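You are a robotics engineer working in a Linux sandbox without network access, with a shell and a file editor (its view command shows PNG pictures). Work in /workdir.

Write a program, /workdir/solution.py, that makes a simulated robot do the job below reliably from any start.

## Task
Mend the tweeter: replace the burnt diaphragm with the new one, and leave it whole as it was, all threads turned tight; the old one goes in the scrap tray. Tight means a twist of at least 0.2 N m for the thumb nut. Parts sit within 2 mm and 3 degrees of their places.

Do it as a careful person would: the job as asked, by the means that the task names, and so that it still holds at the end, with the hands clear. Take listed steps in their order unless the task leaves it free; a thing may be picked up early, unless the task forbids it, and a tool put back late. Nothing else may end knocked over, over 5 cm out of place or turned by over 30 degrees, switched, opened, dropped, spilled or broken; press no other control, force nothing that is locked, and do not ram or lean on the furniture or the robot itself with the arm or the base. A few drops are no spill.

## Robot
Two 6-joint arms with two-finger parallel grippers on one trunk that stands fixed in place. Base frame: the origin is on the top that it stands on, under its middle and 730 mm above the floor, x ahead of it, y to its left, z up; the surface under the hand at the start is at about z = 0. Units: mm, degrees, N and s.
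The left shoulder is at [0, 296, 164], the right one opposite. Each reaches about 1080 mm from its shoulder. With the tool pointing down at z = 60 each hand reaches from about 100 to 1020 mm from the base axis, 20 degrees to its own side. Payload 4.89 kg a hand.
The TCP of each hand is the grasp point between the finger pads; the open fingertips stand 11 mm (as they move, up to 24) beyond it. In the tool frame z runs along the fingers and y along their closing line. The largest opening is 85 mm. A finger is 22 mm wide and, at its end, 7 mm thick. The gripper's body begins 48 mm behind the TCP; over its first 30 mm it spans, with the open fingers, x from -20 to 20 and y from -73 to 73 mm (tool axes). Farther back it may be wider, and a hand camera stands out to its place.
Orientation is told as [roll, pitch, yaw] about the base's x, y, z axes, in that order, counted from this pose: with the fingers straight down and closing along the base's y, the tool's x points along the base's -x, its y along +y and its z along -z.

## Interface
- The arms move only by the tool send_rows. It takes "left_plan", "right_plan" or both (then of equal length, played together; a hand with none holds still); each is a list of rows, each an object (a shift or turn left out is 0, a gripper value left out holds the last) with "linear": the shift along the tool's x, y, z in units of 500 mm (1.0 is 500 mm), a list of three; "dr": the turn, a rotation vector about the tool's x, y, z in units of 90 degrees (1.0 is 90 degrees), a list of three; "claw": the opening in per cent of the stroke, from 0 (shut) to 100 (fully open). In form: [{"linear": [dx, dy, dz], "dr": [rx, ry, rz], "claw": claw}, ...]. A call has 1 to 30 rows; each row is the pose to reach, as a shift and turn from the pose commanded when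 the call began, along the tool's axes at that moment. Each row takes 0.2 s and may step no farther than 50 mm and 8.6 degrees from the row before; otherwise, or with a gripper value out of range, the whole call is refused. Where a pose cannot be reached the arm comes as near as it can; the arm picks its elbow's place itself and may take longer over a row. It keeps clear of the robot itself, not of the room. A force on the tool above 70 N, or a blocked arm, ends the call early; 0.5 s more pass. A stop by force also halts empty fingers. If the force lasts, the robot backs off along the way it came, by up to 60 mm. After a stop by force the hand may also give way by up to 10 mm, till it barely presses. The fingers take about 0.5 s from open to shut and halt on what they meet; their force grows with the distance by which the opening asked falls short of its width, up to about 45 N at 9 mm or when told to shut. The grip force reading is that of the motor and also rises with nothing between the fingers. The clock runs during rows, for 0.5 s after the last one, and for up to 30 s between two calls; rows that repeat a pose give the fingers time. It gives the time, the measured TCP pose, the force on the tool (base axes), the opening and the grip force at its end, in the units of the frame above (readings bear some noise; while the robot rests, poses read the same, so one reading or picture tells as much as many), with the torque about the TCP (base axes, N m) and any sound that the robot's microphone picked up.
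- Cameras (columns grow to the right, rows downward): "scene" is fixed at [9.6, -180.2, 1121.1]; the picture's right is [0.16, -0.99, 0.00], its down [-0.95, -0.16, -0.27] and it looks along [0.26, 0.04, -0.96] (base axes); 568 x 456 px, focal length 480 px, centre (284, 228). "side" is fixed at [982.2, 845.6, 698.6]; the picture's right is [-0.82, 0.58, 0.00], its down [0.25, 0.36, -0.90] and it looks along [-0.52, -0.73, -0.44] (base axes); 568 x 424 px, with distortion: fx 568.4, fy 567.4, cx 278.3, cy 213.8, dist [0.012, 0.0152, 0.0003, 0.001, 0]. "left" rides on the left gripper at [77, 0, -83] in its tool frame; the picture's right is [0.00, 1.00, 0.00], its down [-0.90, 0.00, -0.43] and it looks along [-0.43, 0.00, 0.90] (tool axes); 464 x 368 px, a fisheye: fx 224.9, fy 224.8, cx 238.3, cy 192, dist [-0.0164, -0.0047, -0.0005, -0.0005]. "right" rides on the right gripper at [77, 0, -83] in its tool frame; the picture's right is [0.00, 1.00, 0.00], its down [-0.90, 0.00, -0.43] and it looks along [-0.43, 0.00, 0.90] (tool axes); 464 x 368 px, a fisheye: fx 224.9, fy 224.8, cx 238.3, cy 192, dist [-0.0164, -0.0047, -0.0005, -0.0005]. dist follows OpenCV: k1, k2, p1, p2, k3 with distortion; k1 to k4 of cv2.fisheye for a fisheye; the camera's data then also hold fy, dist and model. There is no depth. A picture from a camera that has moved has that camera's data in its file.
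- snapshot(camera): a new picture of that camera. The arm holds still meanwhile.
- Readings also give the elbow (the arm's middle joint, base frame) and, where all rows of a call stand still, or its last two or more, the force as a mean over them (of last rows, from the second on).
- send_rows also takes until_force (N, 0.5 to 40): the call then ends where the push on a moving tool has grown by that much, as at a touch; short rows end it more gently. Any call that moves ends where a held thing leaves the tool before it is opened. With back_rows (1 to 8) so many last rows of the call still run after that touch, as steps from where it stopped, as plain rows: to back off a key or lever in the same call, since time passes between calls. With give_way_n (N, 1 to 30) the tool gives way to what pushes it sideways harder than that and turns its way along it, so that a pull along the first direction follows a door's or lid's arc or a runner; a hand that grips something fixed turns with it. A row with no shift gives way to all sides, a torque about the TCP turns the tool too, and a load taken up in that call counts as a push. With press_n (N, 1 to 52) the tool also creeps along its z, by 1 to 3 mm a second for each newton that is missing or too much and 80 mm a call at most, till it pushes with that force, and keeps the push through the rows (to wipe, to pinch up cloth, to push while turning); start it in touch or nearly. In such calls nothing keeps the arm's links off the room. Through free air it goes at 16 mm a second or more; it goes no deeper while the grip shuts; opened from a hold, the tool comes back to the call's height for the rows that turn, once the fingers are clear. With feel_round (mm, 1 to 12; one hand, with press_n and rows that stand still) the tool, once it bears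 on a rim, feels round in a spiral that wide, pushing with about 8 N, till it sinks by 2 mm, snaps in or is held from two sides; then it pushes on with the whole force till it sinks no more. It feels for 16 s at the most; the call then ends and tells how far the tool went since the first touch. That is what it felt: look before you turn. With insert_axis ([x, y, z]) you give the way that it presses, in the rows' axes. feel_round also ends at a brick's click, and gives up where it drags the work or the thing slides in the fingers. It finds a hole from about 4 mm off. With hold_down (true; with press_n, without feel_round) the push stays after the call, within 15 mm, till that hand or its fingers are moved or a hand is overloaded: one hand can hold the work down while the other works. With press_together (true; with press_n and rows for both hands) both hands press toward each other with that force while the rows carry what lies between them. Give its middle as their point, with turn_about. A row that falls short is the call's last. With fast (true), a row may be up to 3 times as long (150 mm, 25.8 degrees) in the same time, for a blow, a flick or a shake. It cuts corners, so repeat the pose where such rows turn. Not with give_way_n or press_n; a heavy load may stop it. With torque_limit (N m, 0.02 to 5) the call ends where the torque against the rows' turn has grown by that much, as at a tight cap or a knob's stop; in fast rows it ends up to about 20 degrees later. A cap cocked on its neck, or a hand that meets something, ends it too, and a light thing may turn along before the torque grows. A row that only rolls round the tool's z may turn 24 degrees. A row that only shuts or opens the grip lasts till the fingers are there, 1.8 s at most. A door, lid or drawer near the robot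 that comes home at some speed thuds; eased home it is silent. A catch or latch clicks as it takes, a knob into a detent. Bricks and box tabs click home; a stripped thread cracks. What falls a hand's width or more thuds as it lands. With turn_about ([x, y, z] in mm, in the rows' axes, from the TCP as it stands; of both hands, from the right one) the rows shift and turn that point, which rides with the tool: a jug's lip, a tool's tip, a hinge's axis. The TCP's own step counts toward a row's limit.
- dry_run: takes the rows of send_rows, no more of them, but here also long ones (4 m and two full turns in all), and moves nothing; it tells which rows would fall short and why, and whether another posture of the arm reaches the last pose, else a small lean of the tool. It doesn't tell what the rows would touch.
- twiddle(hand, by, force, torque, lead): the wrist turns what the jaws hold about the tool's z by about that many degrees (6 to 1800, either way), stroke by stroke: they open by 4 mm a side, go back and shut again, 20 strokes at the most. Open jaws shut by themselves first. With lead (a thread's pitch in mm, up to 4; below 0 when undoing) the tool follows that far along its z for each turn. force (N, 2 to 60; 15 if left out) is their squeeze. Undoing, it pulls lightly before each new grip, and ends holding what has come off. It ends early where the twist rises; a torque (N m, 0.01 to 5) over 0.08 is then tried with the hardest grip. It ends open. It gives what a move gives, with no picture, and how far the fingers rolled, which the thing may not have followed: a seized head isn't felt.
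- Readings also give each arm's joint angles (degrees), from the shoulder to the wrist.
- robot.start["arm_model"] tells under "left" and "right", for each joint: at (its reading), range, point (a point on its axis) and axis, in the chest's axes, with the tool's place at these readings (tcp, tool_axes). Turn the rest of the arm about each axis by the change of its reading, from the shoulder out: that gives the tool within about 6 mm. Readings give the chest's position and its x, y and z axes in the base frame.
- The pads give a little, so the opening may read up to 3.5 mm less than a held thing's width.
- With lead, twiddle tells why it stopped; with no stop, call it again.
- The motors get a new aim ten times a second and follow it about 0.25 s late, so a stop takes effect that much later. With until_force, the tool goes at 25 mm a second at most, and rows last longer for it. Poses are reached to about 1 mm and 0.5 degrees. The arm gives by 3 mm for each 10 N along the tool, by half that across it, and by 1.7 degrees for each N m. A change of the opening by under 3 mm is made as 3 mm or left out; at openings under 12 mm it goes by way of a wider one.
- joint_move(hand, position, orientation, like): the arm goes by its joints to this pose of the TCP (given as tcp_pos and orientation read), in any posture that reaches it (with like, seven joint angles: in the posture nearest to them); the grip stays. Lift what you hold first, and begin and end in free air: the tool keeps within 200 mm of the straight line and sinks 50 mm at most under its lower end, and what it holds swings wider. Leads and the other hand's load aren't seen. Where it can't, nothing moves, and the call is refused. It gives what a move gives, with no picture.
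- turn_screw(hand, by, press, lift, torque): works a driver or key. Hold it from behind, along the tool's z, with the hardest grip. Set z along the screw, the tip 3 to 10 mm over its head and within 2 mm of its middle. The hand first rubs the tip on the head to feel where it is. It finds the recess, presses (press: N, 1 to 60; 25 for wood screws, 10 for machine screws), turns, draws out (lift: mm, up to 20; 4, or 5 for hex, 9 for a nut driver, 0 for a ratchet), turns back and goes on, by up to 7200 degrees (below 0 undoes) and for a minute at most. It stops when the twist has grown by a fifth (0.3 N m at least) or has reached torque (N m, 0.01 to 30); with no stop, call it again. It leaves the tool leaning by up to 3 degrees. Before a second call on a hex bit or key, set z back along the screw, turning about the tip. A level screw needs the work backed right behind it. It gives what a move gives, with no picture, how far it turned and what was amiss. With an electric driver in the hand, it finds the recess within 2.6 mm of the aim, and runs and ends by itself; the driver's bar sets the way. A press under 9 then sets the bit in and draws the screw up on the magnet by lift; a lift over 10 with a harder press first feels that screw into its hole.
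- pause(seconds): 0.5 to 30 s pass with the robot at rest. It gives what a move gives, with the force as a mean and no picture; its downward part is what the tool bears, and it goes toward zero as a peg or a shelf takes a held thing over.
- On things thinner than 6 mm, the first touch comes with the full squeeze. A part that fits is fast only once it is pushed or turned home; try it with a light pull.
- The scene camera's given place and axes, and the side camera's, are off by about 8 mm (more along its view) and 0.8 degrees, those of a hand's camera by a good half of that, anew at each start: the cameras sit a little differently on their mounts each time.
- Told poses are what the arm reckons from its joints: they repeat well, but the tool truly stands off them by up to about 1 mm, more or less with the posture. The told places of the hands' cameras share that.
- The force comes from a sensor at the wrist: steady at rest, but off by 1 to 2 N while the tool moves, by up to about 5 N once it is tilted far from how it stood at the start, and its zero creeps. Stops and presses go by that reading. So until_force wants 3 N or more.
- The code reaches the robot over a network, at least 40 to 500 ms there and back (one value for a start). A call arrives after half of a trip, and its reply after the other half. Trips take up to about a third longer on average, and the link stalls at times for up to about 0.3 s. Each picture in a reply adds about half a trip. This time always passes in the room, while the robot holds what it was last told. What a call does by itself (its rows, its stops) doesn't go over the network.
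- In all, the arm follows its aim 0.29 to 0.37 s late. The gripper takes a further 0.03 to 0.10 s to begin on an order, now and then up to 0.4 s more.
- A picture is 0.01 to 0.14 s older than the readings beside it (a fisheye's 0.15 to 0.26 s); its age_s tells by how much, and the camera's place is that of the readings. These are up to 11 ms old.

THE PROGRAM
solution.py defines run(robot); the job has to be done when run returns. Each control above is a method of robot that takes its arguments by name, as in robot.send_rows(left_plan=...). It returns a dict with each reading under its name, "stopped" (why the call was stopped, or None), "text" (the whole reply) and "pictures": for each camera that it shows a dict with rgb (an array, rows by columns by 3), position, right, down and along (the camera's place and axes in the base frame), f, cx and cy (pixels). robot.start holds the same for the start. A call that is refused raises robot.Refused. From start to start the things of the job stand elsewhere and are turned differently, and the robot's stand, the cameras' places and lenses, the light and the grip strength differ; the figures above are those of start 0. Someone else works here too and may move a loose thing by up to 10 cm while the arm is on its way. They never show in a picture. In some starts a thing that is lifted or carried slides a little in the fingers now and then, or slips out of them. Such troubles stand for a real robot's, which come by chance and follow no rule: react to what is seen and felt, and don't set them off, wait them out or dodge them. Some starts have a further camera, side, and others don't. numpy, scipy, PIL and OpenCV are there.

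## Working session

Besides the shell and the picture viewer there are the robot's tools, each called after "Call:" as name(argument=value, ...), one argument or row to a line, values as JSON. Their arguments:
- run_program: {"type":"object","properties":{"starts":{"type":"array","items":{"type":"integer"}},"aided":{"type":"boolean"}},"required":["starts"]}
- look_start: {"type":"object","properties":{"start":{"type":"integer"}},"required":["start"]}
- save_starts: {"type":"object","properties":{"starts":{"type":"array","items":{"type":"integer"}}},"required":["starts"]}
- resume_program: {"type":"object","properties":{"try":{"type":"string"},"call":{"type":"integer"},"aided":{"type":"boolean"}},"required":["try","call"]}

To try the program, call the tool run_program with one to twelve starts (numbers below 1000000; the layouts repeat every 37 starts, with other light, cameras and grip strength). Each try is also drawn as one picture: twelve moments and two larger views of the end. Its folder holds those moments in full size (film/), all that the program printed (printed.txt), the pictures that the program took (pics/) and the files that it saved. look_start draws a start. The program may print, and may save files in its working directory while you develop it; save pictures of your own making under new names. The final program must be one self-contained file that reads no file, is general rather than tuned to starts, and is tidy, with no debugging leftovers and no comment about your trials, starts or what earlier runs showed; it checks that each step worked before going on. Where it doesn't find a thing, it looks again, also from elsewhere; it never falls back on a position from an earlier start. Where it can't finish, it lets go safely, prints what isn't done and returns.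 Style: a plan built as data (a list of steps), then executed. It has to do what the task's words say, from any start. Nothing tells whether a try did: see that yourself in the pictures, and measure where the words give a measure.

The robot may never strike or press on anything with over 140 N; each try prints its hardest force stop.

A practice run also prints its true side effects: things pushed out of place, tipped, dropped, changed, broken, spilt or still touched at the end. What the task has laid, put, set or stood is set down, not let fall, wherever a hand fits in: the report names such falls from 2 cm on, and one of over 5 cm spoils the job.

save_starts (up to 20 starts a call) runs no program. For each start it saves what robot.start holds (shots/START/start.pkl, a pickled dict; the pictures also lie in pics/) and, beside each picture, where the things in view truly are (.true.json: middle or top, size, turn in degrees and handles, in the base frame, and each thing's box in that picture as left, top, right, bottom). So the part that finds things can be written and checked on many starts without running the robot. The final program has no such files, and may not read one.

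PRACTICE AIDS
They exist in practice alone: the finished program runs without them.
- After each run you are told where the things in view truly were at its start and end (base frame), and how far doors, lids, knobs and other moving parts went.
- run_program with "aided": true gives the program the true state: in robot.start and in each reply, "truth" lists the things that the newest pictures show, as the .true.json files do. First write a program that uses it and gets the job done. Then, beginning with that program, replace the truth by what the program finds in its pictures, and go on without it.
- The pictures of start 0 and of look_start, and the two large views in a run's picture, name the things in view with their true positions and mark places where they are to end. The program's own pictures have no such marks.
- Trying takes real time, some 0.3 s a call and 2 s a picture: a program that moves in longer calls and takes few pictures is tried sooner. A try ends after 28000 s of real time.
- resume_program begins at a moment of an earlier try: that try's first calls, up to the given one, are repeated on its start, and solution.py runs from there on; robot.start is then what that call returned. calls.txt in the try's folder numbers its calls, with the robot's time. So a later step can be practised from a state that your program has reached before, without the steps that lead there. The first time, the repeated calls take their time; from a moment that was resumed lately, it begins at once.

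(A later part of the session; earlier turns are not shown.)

```bash
cd /workdir; cat src/main.py | head -620
```

```text
"""Replace the burnt diaphragm of a tweeter.

The right hand does the work and finds everything with its own camera. PLAN, at
the end of the file, lists the steps; each looks before it acts, checks its result
and is tried again if something goes wrong. A part that has slipped or been moved
is first searched for and stood upright on the bench, however it lies.
Units are mm, degrees, N and N m, in the base frame.
"""
import re
from dataclasses import dataclass, replace
from itertools import chain, product
from typing import NamedTuple

import cv2
import numpy as np
from scipy.ndimage import gaussian_filter, gaussian_filter1d
from scipy.optimize import least_squares
from scipy.spatial.transform import Rotation

UP = np.array([0.0, 0.0, 1.0])

# The bench.
BENCH_MIDDLE, BENCH_REACH = np.array([270.0, 0.0]), np.array([230.0, 400.0])
VANTAGE_POINTS = [(200, -60), (290, 60), (250, -220), (250, 220)]  # for the camera
SURVEY_HEIGHT = 330.0
TRAVEL_HEIGHT = 170.0  # of the empty hand
MAST_RADIUS, MAST_ROOM = 40.0, 65.0  # the mast stands at the origin; the camera keeps its distance
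MAT_COLOUR = np.array([0.82, 1.0, 0.83])
TRAY_SIDE, TRAY_RIM, TRAY_FLOOR = 130.0, 24.0, 4.0

# The tweeter.
MAGNET_RADIUS, MAGNET_TOP = 63.5, 48.0
STUD_CIRCLE, STUD_RADIUS, STUD_TOP = 46.0, 3.0, 89.0
THREAD_PITCH, THREAD_TURNS = 1.0, 6.0
SNUG_TWIST, TIGHT_TWIST, AIMED_TWIST = 0.15, 0.26, 0.34

# The hand.
CAMERA_ARM = 77.0  # from the TCP to the camera, seen from above
BODY_RADIUS, CAMERA_RADIUS = 80.0, 38.0
FINGERTIP = 24.0  # the most that the fingers stand out beyond the TCP
PAD = 16.0  # from the TCP to where the pads bear on a part
STROKE = 85.0
LEANS = (-45.0, 60.0)  # as far as the hand can lean near the bench, camera down and camera up
YAWS = sorted(range(-165, 181, 15), key=abs)  # the handiest first
ARM_GIVE = 0.3  # mm for each N along the tool
SQUEEZE = 10.0  # asking this much less than a thing's width gives the full grip

ATTEMPTS = 6  # at a step
POKES = 30  # to find the way into a seat


class Trouble(Exception):
    """Something did not go as it should."""


def heading(degrees):
    """The level unit vector (or vectors) in that direction."""
    angle = np.radians(degrees)
    return np.stack([np.cos(angle), np.sin(angle)], -1)


def wrap(degrees, period):
    """The equivalent angle nearest to zero."""
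    return (degrees + period / 2) % period - period / 2


def distance(a, b):
    return np.linalg.norm(np.subtract(a, b), axis=-1)


def unit(vector):
    return vector / np.linalg.norm(vector, axis=-1, keepdims=True)


def floor(obstacles, xy, margin=0.0):
    """How high the obstacles, upright discs given as x, y, radius and top, stand at each place."""
    inside = distance(xy[..., None, :], obstacles[:, :2]) < obstacles[:, 2] + margin
    return (inside * obstacles[:, 3]).max(-1)


def least_height(x):
    """How high the hand has to keep beyond the bench's far edge, where the leaflet leans."""
    return 1.4 * (x - BENCH_MIDDLE[0] - BENCH_REACH[0] + 25)


# ---------------------------------------------------------------- seeing


class View:
    """A picture from the hand's fisheye camera, read at points of the room."""

    def __init__(self, picture, mount, gains):
        self.picture = picture
        self.rgb = picture["rgb"].astype(np.float32) * np.float32(gains)
        self.remount(mount)

    def remount(self, mount):
        """Correct the told place of the camera by a shift and a turn in its own axes."""
        told = np.column_stack([self.picture[key] for key in ("right", "down", "along")])
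        self.eye = self.picture["position"] + told @ mount[:3]
        self.axes = told @ Rotation.from_rotvec(mount[3:], degrees=True).as_matrix()

    def pixel(self, xy, z):
        lens = self.picture
        ray = (xy - self.eye[:2]) @ self.axes[:2] + (z - self.eye[2]) * self.axes[2]
        aside = np.hypot(ray[..., 0], ray[..., 1]) + 1e-9
        angle = np.arctan2(aside, ray[..., 2])
        scale = angle * np.polyval([*lens["dist"][::-1], 1.0], angle**2) / aside
        return [lens["cx"], lens["cy"]] + ray[..., :2] * scale[..., None] * [lens["f"], lens["fy"]]

    def shows(self, xy, z):
        half = np.array(self.rgb.shape[1::-1]) / 2
        return (abs(self.pixel(xy, z) - half) < half - 12).all(-1)

    def colours(self, xy, z):
        """The colours at a two-dimensional array of points."""
        where = self.pixel(xy, z).astype(np.float32)
        return cv2.remap(self.rgb, where, None, cv2.INTER_CUBIC).clip(0, None)


def grid(middle, reach, step):
    """Points that cover a rectangle, `reach` to each side of its middle."""
    xs, ys = (np.arange(-half, half + step / 2, step) for half in np.broadcast_to(reach, 2))
    return np.stack(np.meshgrid(xs, ys, indexing="ij"), -1) + middle


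def spokes(middle, radii):
    """Points on 72 spokes about a middle, and the spokes' directions."""
    ways = heading(np.arange(0, 360, 5))
    return middle + ways[:, None] * radii[:, None], ways


def tint(main, *others):
    """How far one colour channel stands above the others, as a share of it."""
    return (main - np.maximum.reduce(others)) / (main + 12)


def light(rgb):
    return rgb.mean(-1) / 128


def dark(rgb):
    return -np.log(rgb.mean(-1) + 12) / 2


def mat(rgb):
    return np.clip(tint(rgb[..., 1], rgb[..., 0], rgb[..., 2]) / 0.08 - 0.4, 0, 1)


def not_mat(rgb):
    return 1 - mat(rgb)


def red(rgb):
    return np.clip(tint(rgb[..., 0], rgb[..., 1], rgb[..., 2]) / 0.3, 0, 1)


def blue(rgb):
    return np.clip(tint(rgb[..., 2], rgb[..., 0], rgb[..., 1]) / 0.3, 0, 1)


def yellow(rgb):
    warm = rgb[..., :2].min(-1)
    return np.clip((warm - rgb[..., 2]) / (warm + 60) / 0.15 - 0.7, 0, 1)


def brown(rgb):
    return np.clip(tint(rgb[..., 0], rgb[..., 1], rgb[..., 2]) / 0.15, 0, 1) * np.clip(2.5 - 2 * light(rgb), 0, 1)


def pale(rgb):
    return not_mat(rgb) * np.clip(light(rgb), 0, 1)


def dull(rgb):
    return not_mat(rgb) * np.clip(2 - 2 * light(rgb), 0, 1)


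def white_balance(view):
    """The gains that give the bench mat, most of what is in view, its own colour."""
    seen = view.colours(grid(view.eye[:2], 150, 4), 0).reshape(-1, 3) + 1
    return MAT_COLOUR / np.median(seen / seen[:, 1:2], axis=0)


def fit_rims(view, middle, z, radii):
    """The middle of concentric edges at height z, from a guess good to about a millimetre."""
    across = np.linspace(-2.5, 2.5, 21)
    for _ in range(4):
        terms, offsets, trust = [], [], []
        for rim, radius in enumerate(radii):
            points, ways = spokes(middle, radius + across)
            seen = view.colours(points, z)
            contrast = distance(seen[:, :4].mean(1), seen[:, -4:].mean(1))
            seen = seen**2.2  # the lens blurs light, not pixel values
            inner, outer = seen[:, :4].mean(1, keepdims=True), seen[:, -4:].mean(1, keepdims=True)
            inside = ((seen - outer) * (inner - outer)).sum(-1) / (((inner - outer) ** 2).sum(-1) + 1)
            offsets.append((inside.clip(0, 1).mean(1) - 0.5) * np.ptp(across))
            trust.append(contrast / (contrast + 30))
            terms.append(np.column_stack([ways, np.eye(len(radii))[[rim] * len(ways)]]))
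        terms, offsets, trust = map(np.concatenate, (terms, offsets, trust))
        fit = least_squares(lambda x: trust * (terms @ x - offsets), np.zeros(terms.shape[1]),
                            loss="cauchy", f_scale=0.15)
        middle = middle + fit.x[:2]
    return middle


@dataclass(frozen=True)
class Round:
    """How a round thing looks from above."""

    cue: callable  # turns colours into the value that the bands give
    height: float  # of the face seen, over the thing's underside
    bands: tuple  # (outer radius, value), from the middle outward; nan stands for anything
    rims: tuple  # radii of its sharp edges
    least: float  # the least match that counts

    def match(self, view, points, base):
        """For each point of a 1 mm grid, how well the thing would fit there, up to 1."""
        outer, values = np.array(self.bands).T
        radius = distance(grid(0, outer[-1], 1), 0)
        pattern = np.interp(radius, np.ravel([outer - 0.7, outer + 0.7], "F")[:-1],
                            np.ravel([values, np.roll(values, -1)], "F")[:-1])
        disc = np.float32((radius < outer[-1]) & ~np.isnan(pattern))
        disc /= disc.sum()
        pattern = np.nan_to_num(pattern)
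        pattern -= (pattern * disc).sum()
        seen = np.float32(self.cue(view.colours(points, base + self.height)))
        spread = cv2.filter2D(seen**2, -1, disc) - cv2.filter2D(seen, -1, disc) ** 2
        shared = cv2.filter2D(seen, -1, np.float32(pattern * disc))
        return shared / np.sqrt((spread + 0.002) * (pattern**2 * disc).sum())

    def find(self, view, around, reach, base):
        """Its middle within `reach` of `around`, or None."""
        points = grid(around, np.add(reach, self.bands[-1][0]), 1)
        match = self.match(view, points, base)
        match[(abs(points - around) > reach).any(-1)] = 0
        if match.max() < self.least:
            return None
        best = points.reshape(-1, 2)[match.argmax()]
        return fit_rims(view, best, base + self.height, self.rims)


class RedTray:
    """How the scrap tray looks from above: red, square and of a known size."""

    @staticmethod
    def find(view, around, reach, base):
        points = grid(around, np.add(reach, TRAY_SIDE), 1)
        mask = cv2.blur(red(view.colours(points, base + TRAY_RIM)), (3, 3)) > 0.6
        for outline in cv2.findContours(np.uint8(mask), cv2.RETR_EXTERNAL, cv2.CHAIN_APPROX_SIMPLE)[0]:
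            (column, row), sides, _ = cv2.minAreaRect(outline)
            sized = all(0.9 < side / TRAY_SIDE < 1.2 for side in sides)
            if sized and cv2.contourArea(outline) > 0.9 * np.prod(sides):
                return points[0, 0] + (row, column)
        return None


BULLSEYE = Round(light, 49, ((5.6, 0.35), (13, 0), (18.1, 1), (23, 0)), (13, 18.1), 0.6)
NUT_HEAD = Round(not_mat, 34, ((12.5, 1), (21, 0)), (12.5,), 0.6)
YELLOW_RING = Round(yellow, 14, ((22.5, 0), (29, 1), (36, 0)), (23.8, 29), 0.45)
BLUE_FLANGE = Round(blue, 12, ((20, 0), (29, 1), (36, 0)), (29,), 0.6)
BURNT_DISC = Round(dark, 12, ((29, 1), (40, 0)), (29,), 0.5)
BARE_PLATE = Round(pale, 48, ((36, np.nan), (59.3, 1), (72, 0)), (59.3,), 0.85)


@dataclass(frozen=True)
class Solid:
    """How a part looks from any side: as a stack of drums about one axis."""

    cue: callable  # turns colours into the value that the drums give
    drums: tuple  # (radius, bottom, top, value), from the bottom up; heights count from the middle
    tilts: tuple  # least and most angle of its axis from the vertical
    ride: float  # least height of its middle over what is beneath it
    bore: float = 0.0

    # The rounds of a fit: scatter of places and of axes, number of tries, size of the patches.
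    ROUNDS = ((8, 5, 600, 24), (5, 0.5, 300, 24), (4, 0.3, 200, 28), (3, 0.25, 150, 32), (2, 0.15, 120, 32),
              (1.4, 0.1, 100, 40), (1, 0.07, 80, 40), (0.7, 0.05, 60, 48), (0.4, 0.03, 60, 48))

    @property
    def size(self):
        return max(np.hypot(radius, max(-bottom, top)) for radius, bottom, top, _ in self.drums)

    def lowest(self, middle, axis):
        """The height of its lowest point."""
        up = axis[..., 2].clip(-1, 1)
        return middle[..., 2] + np.min([np.minimum(bottom * up, top * up) - radius * np.sqrt(1 - up**2)
                                        for radius, bottom, top, _ in self.drums], 0)

    def draw(self, eye, rays, middles, axes, blur):
        """For each way it may lie, the value that each ray meets, and whether the ray passes near."""
        out, axes = np.float32(eye - middles), np.float32(axes)
        above, climb = (out * axes).sum(1, keepdims=True), axes @ rays.T + 1e-6
        a, b, c = 1 - climb**2 + 1e-6, out @ rays.T - above * climb, (out**2).sum(1, keepdims=True) - above**2

        def aside(length):
            return np.sqrt(abs(c + length * (2 * b + length * a)))

        def nearest(bottom, top):
            ends = (bottom - above) / climb, (top - above) / climb
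            return aside(np.clip(-b / a, np.minimum(*ends), np.maximum(*ends)))

        drawn, covered, near = np.zeros((3, *a.shape), np.float32)
        margin = 2 * blur + 2 + self.size / 12
        for radius, bottom, top, value in self.drums:
            share = np.clip((radius - nearest(bottom, top)) / blur + 0.5, 0, 1)
            if self.bore:
                farthest = np.maximum(nearest(bottom, bottom), nearest(top, top))
                share *= np.clip((farthest - self.bore) / blur + 0.5, 0, 1)
            drawn += np.where(above > bottom, share, share * (1 - covered)) * (value - drawn)
            covered = np.maximum(covered, share)
            near = np.maximum(near, np.clip((radius + margin - nearest(bottom - margin, top + margin)) / blur, 0, 1))
        return drawn, near

    def match(self, view, middles, axes, scatter, side):
        """For each way it may lie, how well its colour and its edges fit a view, up to 1."""
        reach, along = 1.2 * self.size + 2 * scatter + 3, unit(middles[0] - view.eye)
        across = unit(np.cross(along, [1, 0, 0]))
        points = middles[0] + grid(0, reach, reach / side) @ [across, np.cross(along, across)]
        rgb = view.colours(points[..., :2], points[..., 2:])
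        rays, seen, shade = (cv2.resize(np.float32(patch), (side, side), interpolation=cv2.INTER_AREA) for patch in
                             (points - view.eye, self.cue(rgb), np.dstack([2 * dark(rgb), 0.4 * mat(rgb)])))
        drawn, near = self.draw(view.eye, unit(rays).reshape(-1, 3), middles, axes, max(2 * reach / side, scatter))

        slopes = np.array(np.gradient(shade, axis=(0, 1)))
        slopes /= np.sqrt((slopes**2).sum((0, 3), keepdims=True) + 0.05**2)
        normals = np.array(np.gradient(drawn.reshape(-1, side, side), axis=(1, 2)))
        outline = np.hypot(*normals) + 1e-6
        aligned = sum((normals * slope[:, None]).sum(0) ** 2 for slope in np.moveaxis(slopes, 3, 0))
        edges = (aligned / outline).sum((1, 2)) / (outline.sum((1, 2)) + 1)

        near /= near.sum(1, keepdims=True) + 1e-3
        drawn -= (drawn * near).sum(1, keepdims=True)
        spread = near @ seen.ravel() ** 2 - (near @ seen.ravel()) ** 2
        colour = (drawn * near) @ seen.ravel() / np.sqrt((spread + 0.02) * ((drawn**2 * near).sum(1) + 1e-4))
        return (colour + 2 * edges) / 3

    def fit(self, views, guess, obstacles):
        """How it lies near a guess, found by trying ever closer round the best ways so far."""
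        views = [view for view in views if view.shows(guess[:2], guess[2])]
        if len(views) < 2:
            return Lie(0, guess, UP)
        random, kept = np.random.default_rng(0), 12
        middles, axes = np.tile(guess, (kept, 1)), np.tile(UP, (kept, 1))
        for scatter, swing, tries, side in self.ROUNDS:
            parents = random.integers(kept, size=tries)
            middles = np.r_[middles, middles[parents] + random.normal(0, scatter, (tries, 3)) * [1, 1, 1.5]]
            axes = unit(np.r_[axes, axes[parents] + random.normal(0, swing, (tries, 3))])
            up = axes[:, 2:].clip(*np.cos(np.radians(self.tilts[::-1])))
            axes = np.c_[unit(axes[:, :2] + 1e-9) * np.sqrt(1 - up**2), up]
            middles[:, 2] = np.maximum(middles[:, 2] - np.minimum(self.lowest(middles, axes) + 1, 0),
                                       floor(obstacles, middles[:, :2]) + self.ride)
            match = np.mean([self.match(view, middles, axes, scatter, side) for view in views], 0)
            best = np.argsort(-match)[:kept]
            middles, axes = middles[best], axes[best]
        return Lie(match.max(), middles[0], axes[0])

    def guesses(self, views, around, obstacles):
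        """A few places near `around` where all views show a blob of its colour and size."""
        points, heights = grid(around, 180, 3), np.arange(10.0, 125, 8)[:, None, None]
        seen = np.array([np.mean([self.cue(view.colours(points, z)) * view.shows(points, z) for view in views], 0)
                         for z in heights.ravel()])
        blur = np.array([0, 0.2, 0.2]) * max(drum[0] for drum in self.drums)
        blob = (gaussian_filter(seen, blur) - gaussian_filter(seen, 2 * blur)) * np.exp(-distance(points, around) / 100)
        blob *= heights > floor(obstacles, points) + self.ride
        for _ in range(6):
            level, *cell = np.unravel_index(blob.argmax(), blob.shape)
            guess = np.r_[points[tuple(cell)], heights[level, 0]]
            blob[np.hypot(distance(points, guess[:2]), (heights - guess[2]) / 2) < self.size] = 0
            yield guess


class Lie(NamedTuple):
    """How a part lies."""

    match: float
    middle: np.ndarray
    axis: np.ndarray  # from its underside to its top


def either_way_up(solid):
    return solid, replace(solid, tilts=(180 - solid.tilts[1], 180))


NUT_SHAPES = (*either_way_up(Solid(pale, ((3, -17, -17, 0), (6, -17, -17, 1), (6, -17, 3, 0.5), (12.7, 3, 3, 1),
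                                          (12.7, 3, 17, 0.55), (12.7, 17, 17, 1)), (0, 0), 10)),
              Solid(pale, ((5.5, -17, 3, 1), (12.7, 3, 17, 1), (12.7, 17, 17, 0.3)), (73, 90), 10))
COVER_SHAPES = (Solid(dull, ((60, -24.5, 6.5, 1), (23, 6.5, 24.5, 1), (18.1, 24.5, 24.5, 0), (13, 24.5, 24.5, 1)),
                      (0, 90), -3),)
RING_SHAPES = (Solid(yellow, ((29, -7, 7, 1),), (0, 90), -6, bore=23.5),)
BURNT_SHAPES = either_way_up(Solid(brown, ((29, -11.5, 0.5, 1), (23, 0.5, 6, 1), (14, 6, 11, 1)), (0, 90), 0))
NEW_SHAPES = either_way_up(Solid(blue, ((29, -11.5, 0.5, 1), (23, 0.5, 4.5, 1), (20, 4.5, 8, 0), (13, 8, 11.5, 0)),
                                 (0, 90), 0))


def threefold(views, middle, heights, radii):
    """The direction, modulo 120, of three round things on the stud circle.

    Their edges lie between the two radii, at each of the heights.
    """
    turns = np.arange(0, 360, 0.25)
    places = middle + STUD_CIRCLE * heading(turns)
    ways = heading(np.arange(0, 360, 7.5))
    edge = 0
    for view, z in product(views, heights):
        inner, outer = (view.colours(places[:, None] + radius * ways, z) for radius in radii)
        edge = edge + np.sqrt(distance(inner, outer)).mean(1)
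    edge = gaussian_filter1d(edge.reshape(3, -1).sum(0), 1.5, mode="wrap")
    before, peak, after = edge.take(edge.argmax() + np.array([-1, 0, 1]), mode="wrap")
    return turns[edge.argmax()] + 0.125 * (before - after) / (before - 2 * peak + after)


def fit_mount(views, sightings, middle, z):
    """The camera's offset from its told place, from pixels that all show one point at height z."""

    def errors(guess):
        for view in views:
            view.remount(guess[:6])
        missed = [view.pixel(guess[6:], z) - pixel for view, pixel in zip(views, sightings)]
        return np.r_[np.ravel(missed) / 0.3, guess[:3] / 4, guess[3:6] / 0.5]

    fit = least_squares(errors, np.r_[np.zeros(6), middle], loss="soft_l1")
    if np.median(abs(errors(fit.x)[:-6])) > 2:
        raise Trouble("the views of the cover don't agree")
    return fit.x[:6], fit.x[6:]


# ---------------------------------------------------------------- moving


def pose(xy, z, yaw, lean=0.0):
    """x, y, z, roll, pitch and yaw of the TCP. A lean is a turn about the fingers' closing line."""
    return np.array([*xy, z, 0.0, lean, yaw])


def tool_axes(of):
    return Rotation.from_euler("xyz", of[3:], degrees=True).as_matrix() * [-1, 1, -1]


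def hand_points(shut, wide):
    """Points that fill the hand, in tool axes, while its fingers close from one opening to another."""
    tip = np.interp(shut, (26, 58, STROKE), (FINGERTIP, 19.5, 11))
    boxes = [((-11, 11), (shut / 2, wide / 2 + 8), (-15, tip)),  # a finger
             ((-18, 18), (shut / 2, wide / 2 + 28), (-48, -15)),  # its links
             ((-20, 20), (0, 73), (-78, -48)),
             ((-65, 42), (0, 42), (-200, -78)),
             ((42, 98), (0, 18), (-115, -72)),  # the camera
             ((-70, 70), (0, 70), (-330, -200))]  # the wrist
    half = np.concatenate([list(product(*(np.linspace(*side, 7) for side in box))) for box in boxes])
    return np.r_[half, half * [1, -1, 1]]


class Hand:
    """One arm. `aim` is the pose last commanded, `now` the pose last measured."""

    def __init__(self, robot, side):
        self.robot, self.side = robot, side
        model = robot.start["arm_model"][side]
        self.foot = np.array(model["point"][0][:2])
        self.senses = np.round([model["axis"][0][2], model["axis"][-1][2]])  # of shoulder and wrist
        self.wrist_range = model["range"][-1]
        self.read(robot.start)
        self.aim = self.now.copy()

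    def read(self, reply):
        def told(name):
            return np.array(reply[f"{self.side}_{name}"], float)

        self.now = np.r_[told("tcp_pos"), told("orientation")]
        self.joints = told("joint angles")[[0, -1]]
        turned = self.senses @ self.joints  # tells which full turn the wrist is in
        self.now[5] = turned + wrap(self.now[5] - turned, 360)
        self.width = float(told("grip_width"))
        self.gripping = told("finger_force") > 5
        self.twist = told("wrist_torque")[2]
        self.push = told("mean force" if f"{self.side}_mean force" in reply else "ft_force")[2]

    @property
    def z(self):
        return self.now[2]

    @property
    def yaw(self):
        return self.now[5]

    def place_of(self, point):
        """Where a point of the tool is."""
        return self.now[:3] + tool_axes(self.now) @ point

    def point_at(self, place):
        """The point of the tool that is at a place."""
        return tool_axes(self.now).T @ (place - self.now[:3])

    def altered(self, z, yaw=None):
        """The aim at another height and, if given, another yaw."""
        return np.r_[self.aim[:2], z, self.aim[3:5], self.aim[5] if yaw is None else yaw]

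    def rows(self, path):
        axes = tool_axes(self.aim)
        return [{"linear": (axes.T @ (goal - self.aim)[:3] / 500).tolist(),
                 "dr": (Rotation.from_matrix(axes.T @ tool_axes(goal)).as_rotvec(degrees=True) / 90).tolist()}
                for goal in path]

    def send(self, rows, goal, **options):
        """Play rows that end at a goal; returns why they were stopped, if they were."""
        reply = self.robot.send_rows(**{f"{self.side}_plan": rows}, **options)
        self.read(reply)
        cut_short = bool(reply["stopped"]) & (abs(goal - self.aim) > 0.01)
        self.aim = np.where(cut_short | (abs(goal - self.now) > 4), self.now, goal)
        return reply["stopped"]

    def follow(self, path, **options):
        """Go through poses and come to rest; returns why it stopped, if it did."""
        for first in range(0, len(path), 25):
            stretch = path[first:first + 25]
            stopped = self.send(self.rows([*stretch, stretch[-1]]), stretch[-1], **options)
            if stopped:
                return stopped
        return None

    def line(self, goal, step):
        way = goal - self.aim
        count = int(np.ceil(max(np.linalg.norm(way[:3]) / step, np.linalg.norm(way[3:]) / 8, 1)))
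        return np.linspace(self.aim, goal, count + 1)[1:]

    def move(self, goal, step=40):
        stopped = self.follow(self.line(goal, step))
        if stopped or distance(self.now[:3], goal[:3]) > 8:
            raise Trouble(f"the hand didn't get to its place ({stopped})")

    def rise(self, z, step=40):
        if self.aim[2] < z - 0.5:
            self.move(self.altered(z), step)

    def travel(self, goal):
        """Take the empty hand to a pose at or above the travel height."""
        if self.aim[2] < TRAVEL_HEIGHT - 25:
            self.rise(TRAVEL_HEIGHT)
        self.move(goal)

    def feel(self, z, step, force):
        """Go straight down, or up, to z or till a force stops it; returns whether one did."""
        return bool(self.follow(self.line(self.altered(z), step), until_force=force))

    def settle(self, goal, point=(0, 0, 0), within=0.3):
        """Stop at the goal's height with a point of the tool over the goal.

        The arm follows its aim in coarse steps, so each new approach ends a little differently.
        """
        start = goal.copy()
        start[:2] -= (tool_axes(goal) @ point)[:2]
        for turn in range(0, 700, 137):
            self.follow([start + np.r_[2.5 * heading(turn), 3, 0, 0, 0], start])
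            missed = self.place_of(point)[:2] - goal[:2]
            if np.hypot(*missed) < within and abs(self.yaw - goal[5]) < 0.35:
                return
            self.aim[:2] += 0.4 * missed
            self.aim[5] += 0.4 * (self.yaw - goal[5])

    def roll(self, yaw, z, **options):
        """Turn the wrist alone to a yaw while going to height z; returns whether it was stopped."""
        turn, sink = self.aim[5] - yaw, self.aim[2] - z
        shares = np.linspace(0, 1, int(abs(turn) / 23.5) + 2)[1:]
        rows = [{"linear": [0, 0, sink * share / 500], "dr": [0, 0, turn * share / 90]} for share in shares]
        return bool(self.send(rows, self.altered(z, yaw), **options))

    def ease(self):
        """Take the push off the hand, so that it doesn't spring down when it lets go."""
        if self.push > 3:
            self.move(self.altered(self.aim[2] + (self.push - 2) * ARM_GIVE))

    def grip(self, width):
        self.send([{"claw": 100 * min(width / STROKE, 1)}], self.aim)

    def rest(self):
        self.read(self.robot.pause(seconds=0.5))

    def reachable(self, path):
        """For each pose of a path, whether the arm gets there with its camera clear of the mast."""
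        text = self.robot.dry_run(**{f"{self.side}_plan": self.rows(path)})["text"]
        listed = re.search(r"fall short: rows? ([\d, ]+)", text)
        short = [int(row) for row in re.findall(r"\d+", listed[1])] if listed else []
        return [row not in short and distance(goal[:2], CAMERA_ARM * heading(goal[5])) > MAST_ROOM
                for row, goal in enumerate(path, 1)]

    def free_yaws(self, xy, z):
        """The widest range of yaws through which the wrist can turn at a place."""
        middle = self.senses[0] * self.joints[0]
        yaws = middle + np.linspace(*self.wrist_range, 29)[1:-1]
        runs = [[]]
        for yaw, free in zip(yaws, self.reachable([pose(xy, z, yaw) for yaw in yaws])):
            runs[-1].append(yaw) if free else runs.append([])
        widest = max(runs, key=len)
        if len(widest) < 3:
            raise Trouble("the wrist has no room to turn")
        return widest[0] + 4, widest[-1] - 4


# ---------------------------------------------------------------- the job


@dataclass(eq=False)
class Thing:
    """Something to be found, with where it was last seen."""

    name: str
    look: object
    base: float = 0.0  # height of its underside
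    xy: np.ndarray = None


@dataclass(eq=False)
class Part(Thing):
    """A part of the tweeter. Heights are those of its underside."""

    shapes: tuple = ()  # the upright one first
    seat: float = 0.0  # its height when in place
    entry: float = 0.0  # its height where it meets the tweeter if it misses its seat
    tall: float = 0.0
    radius: float = 0.0
```

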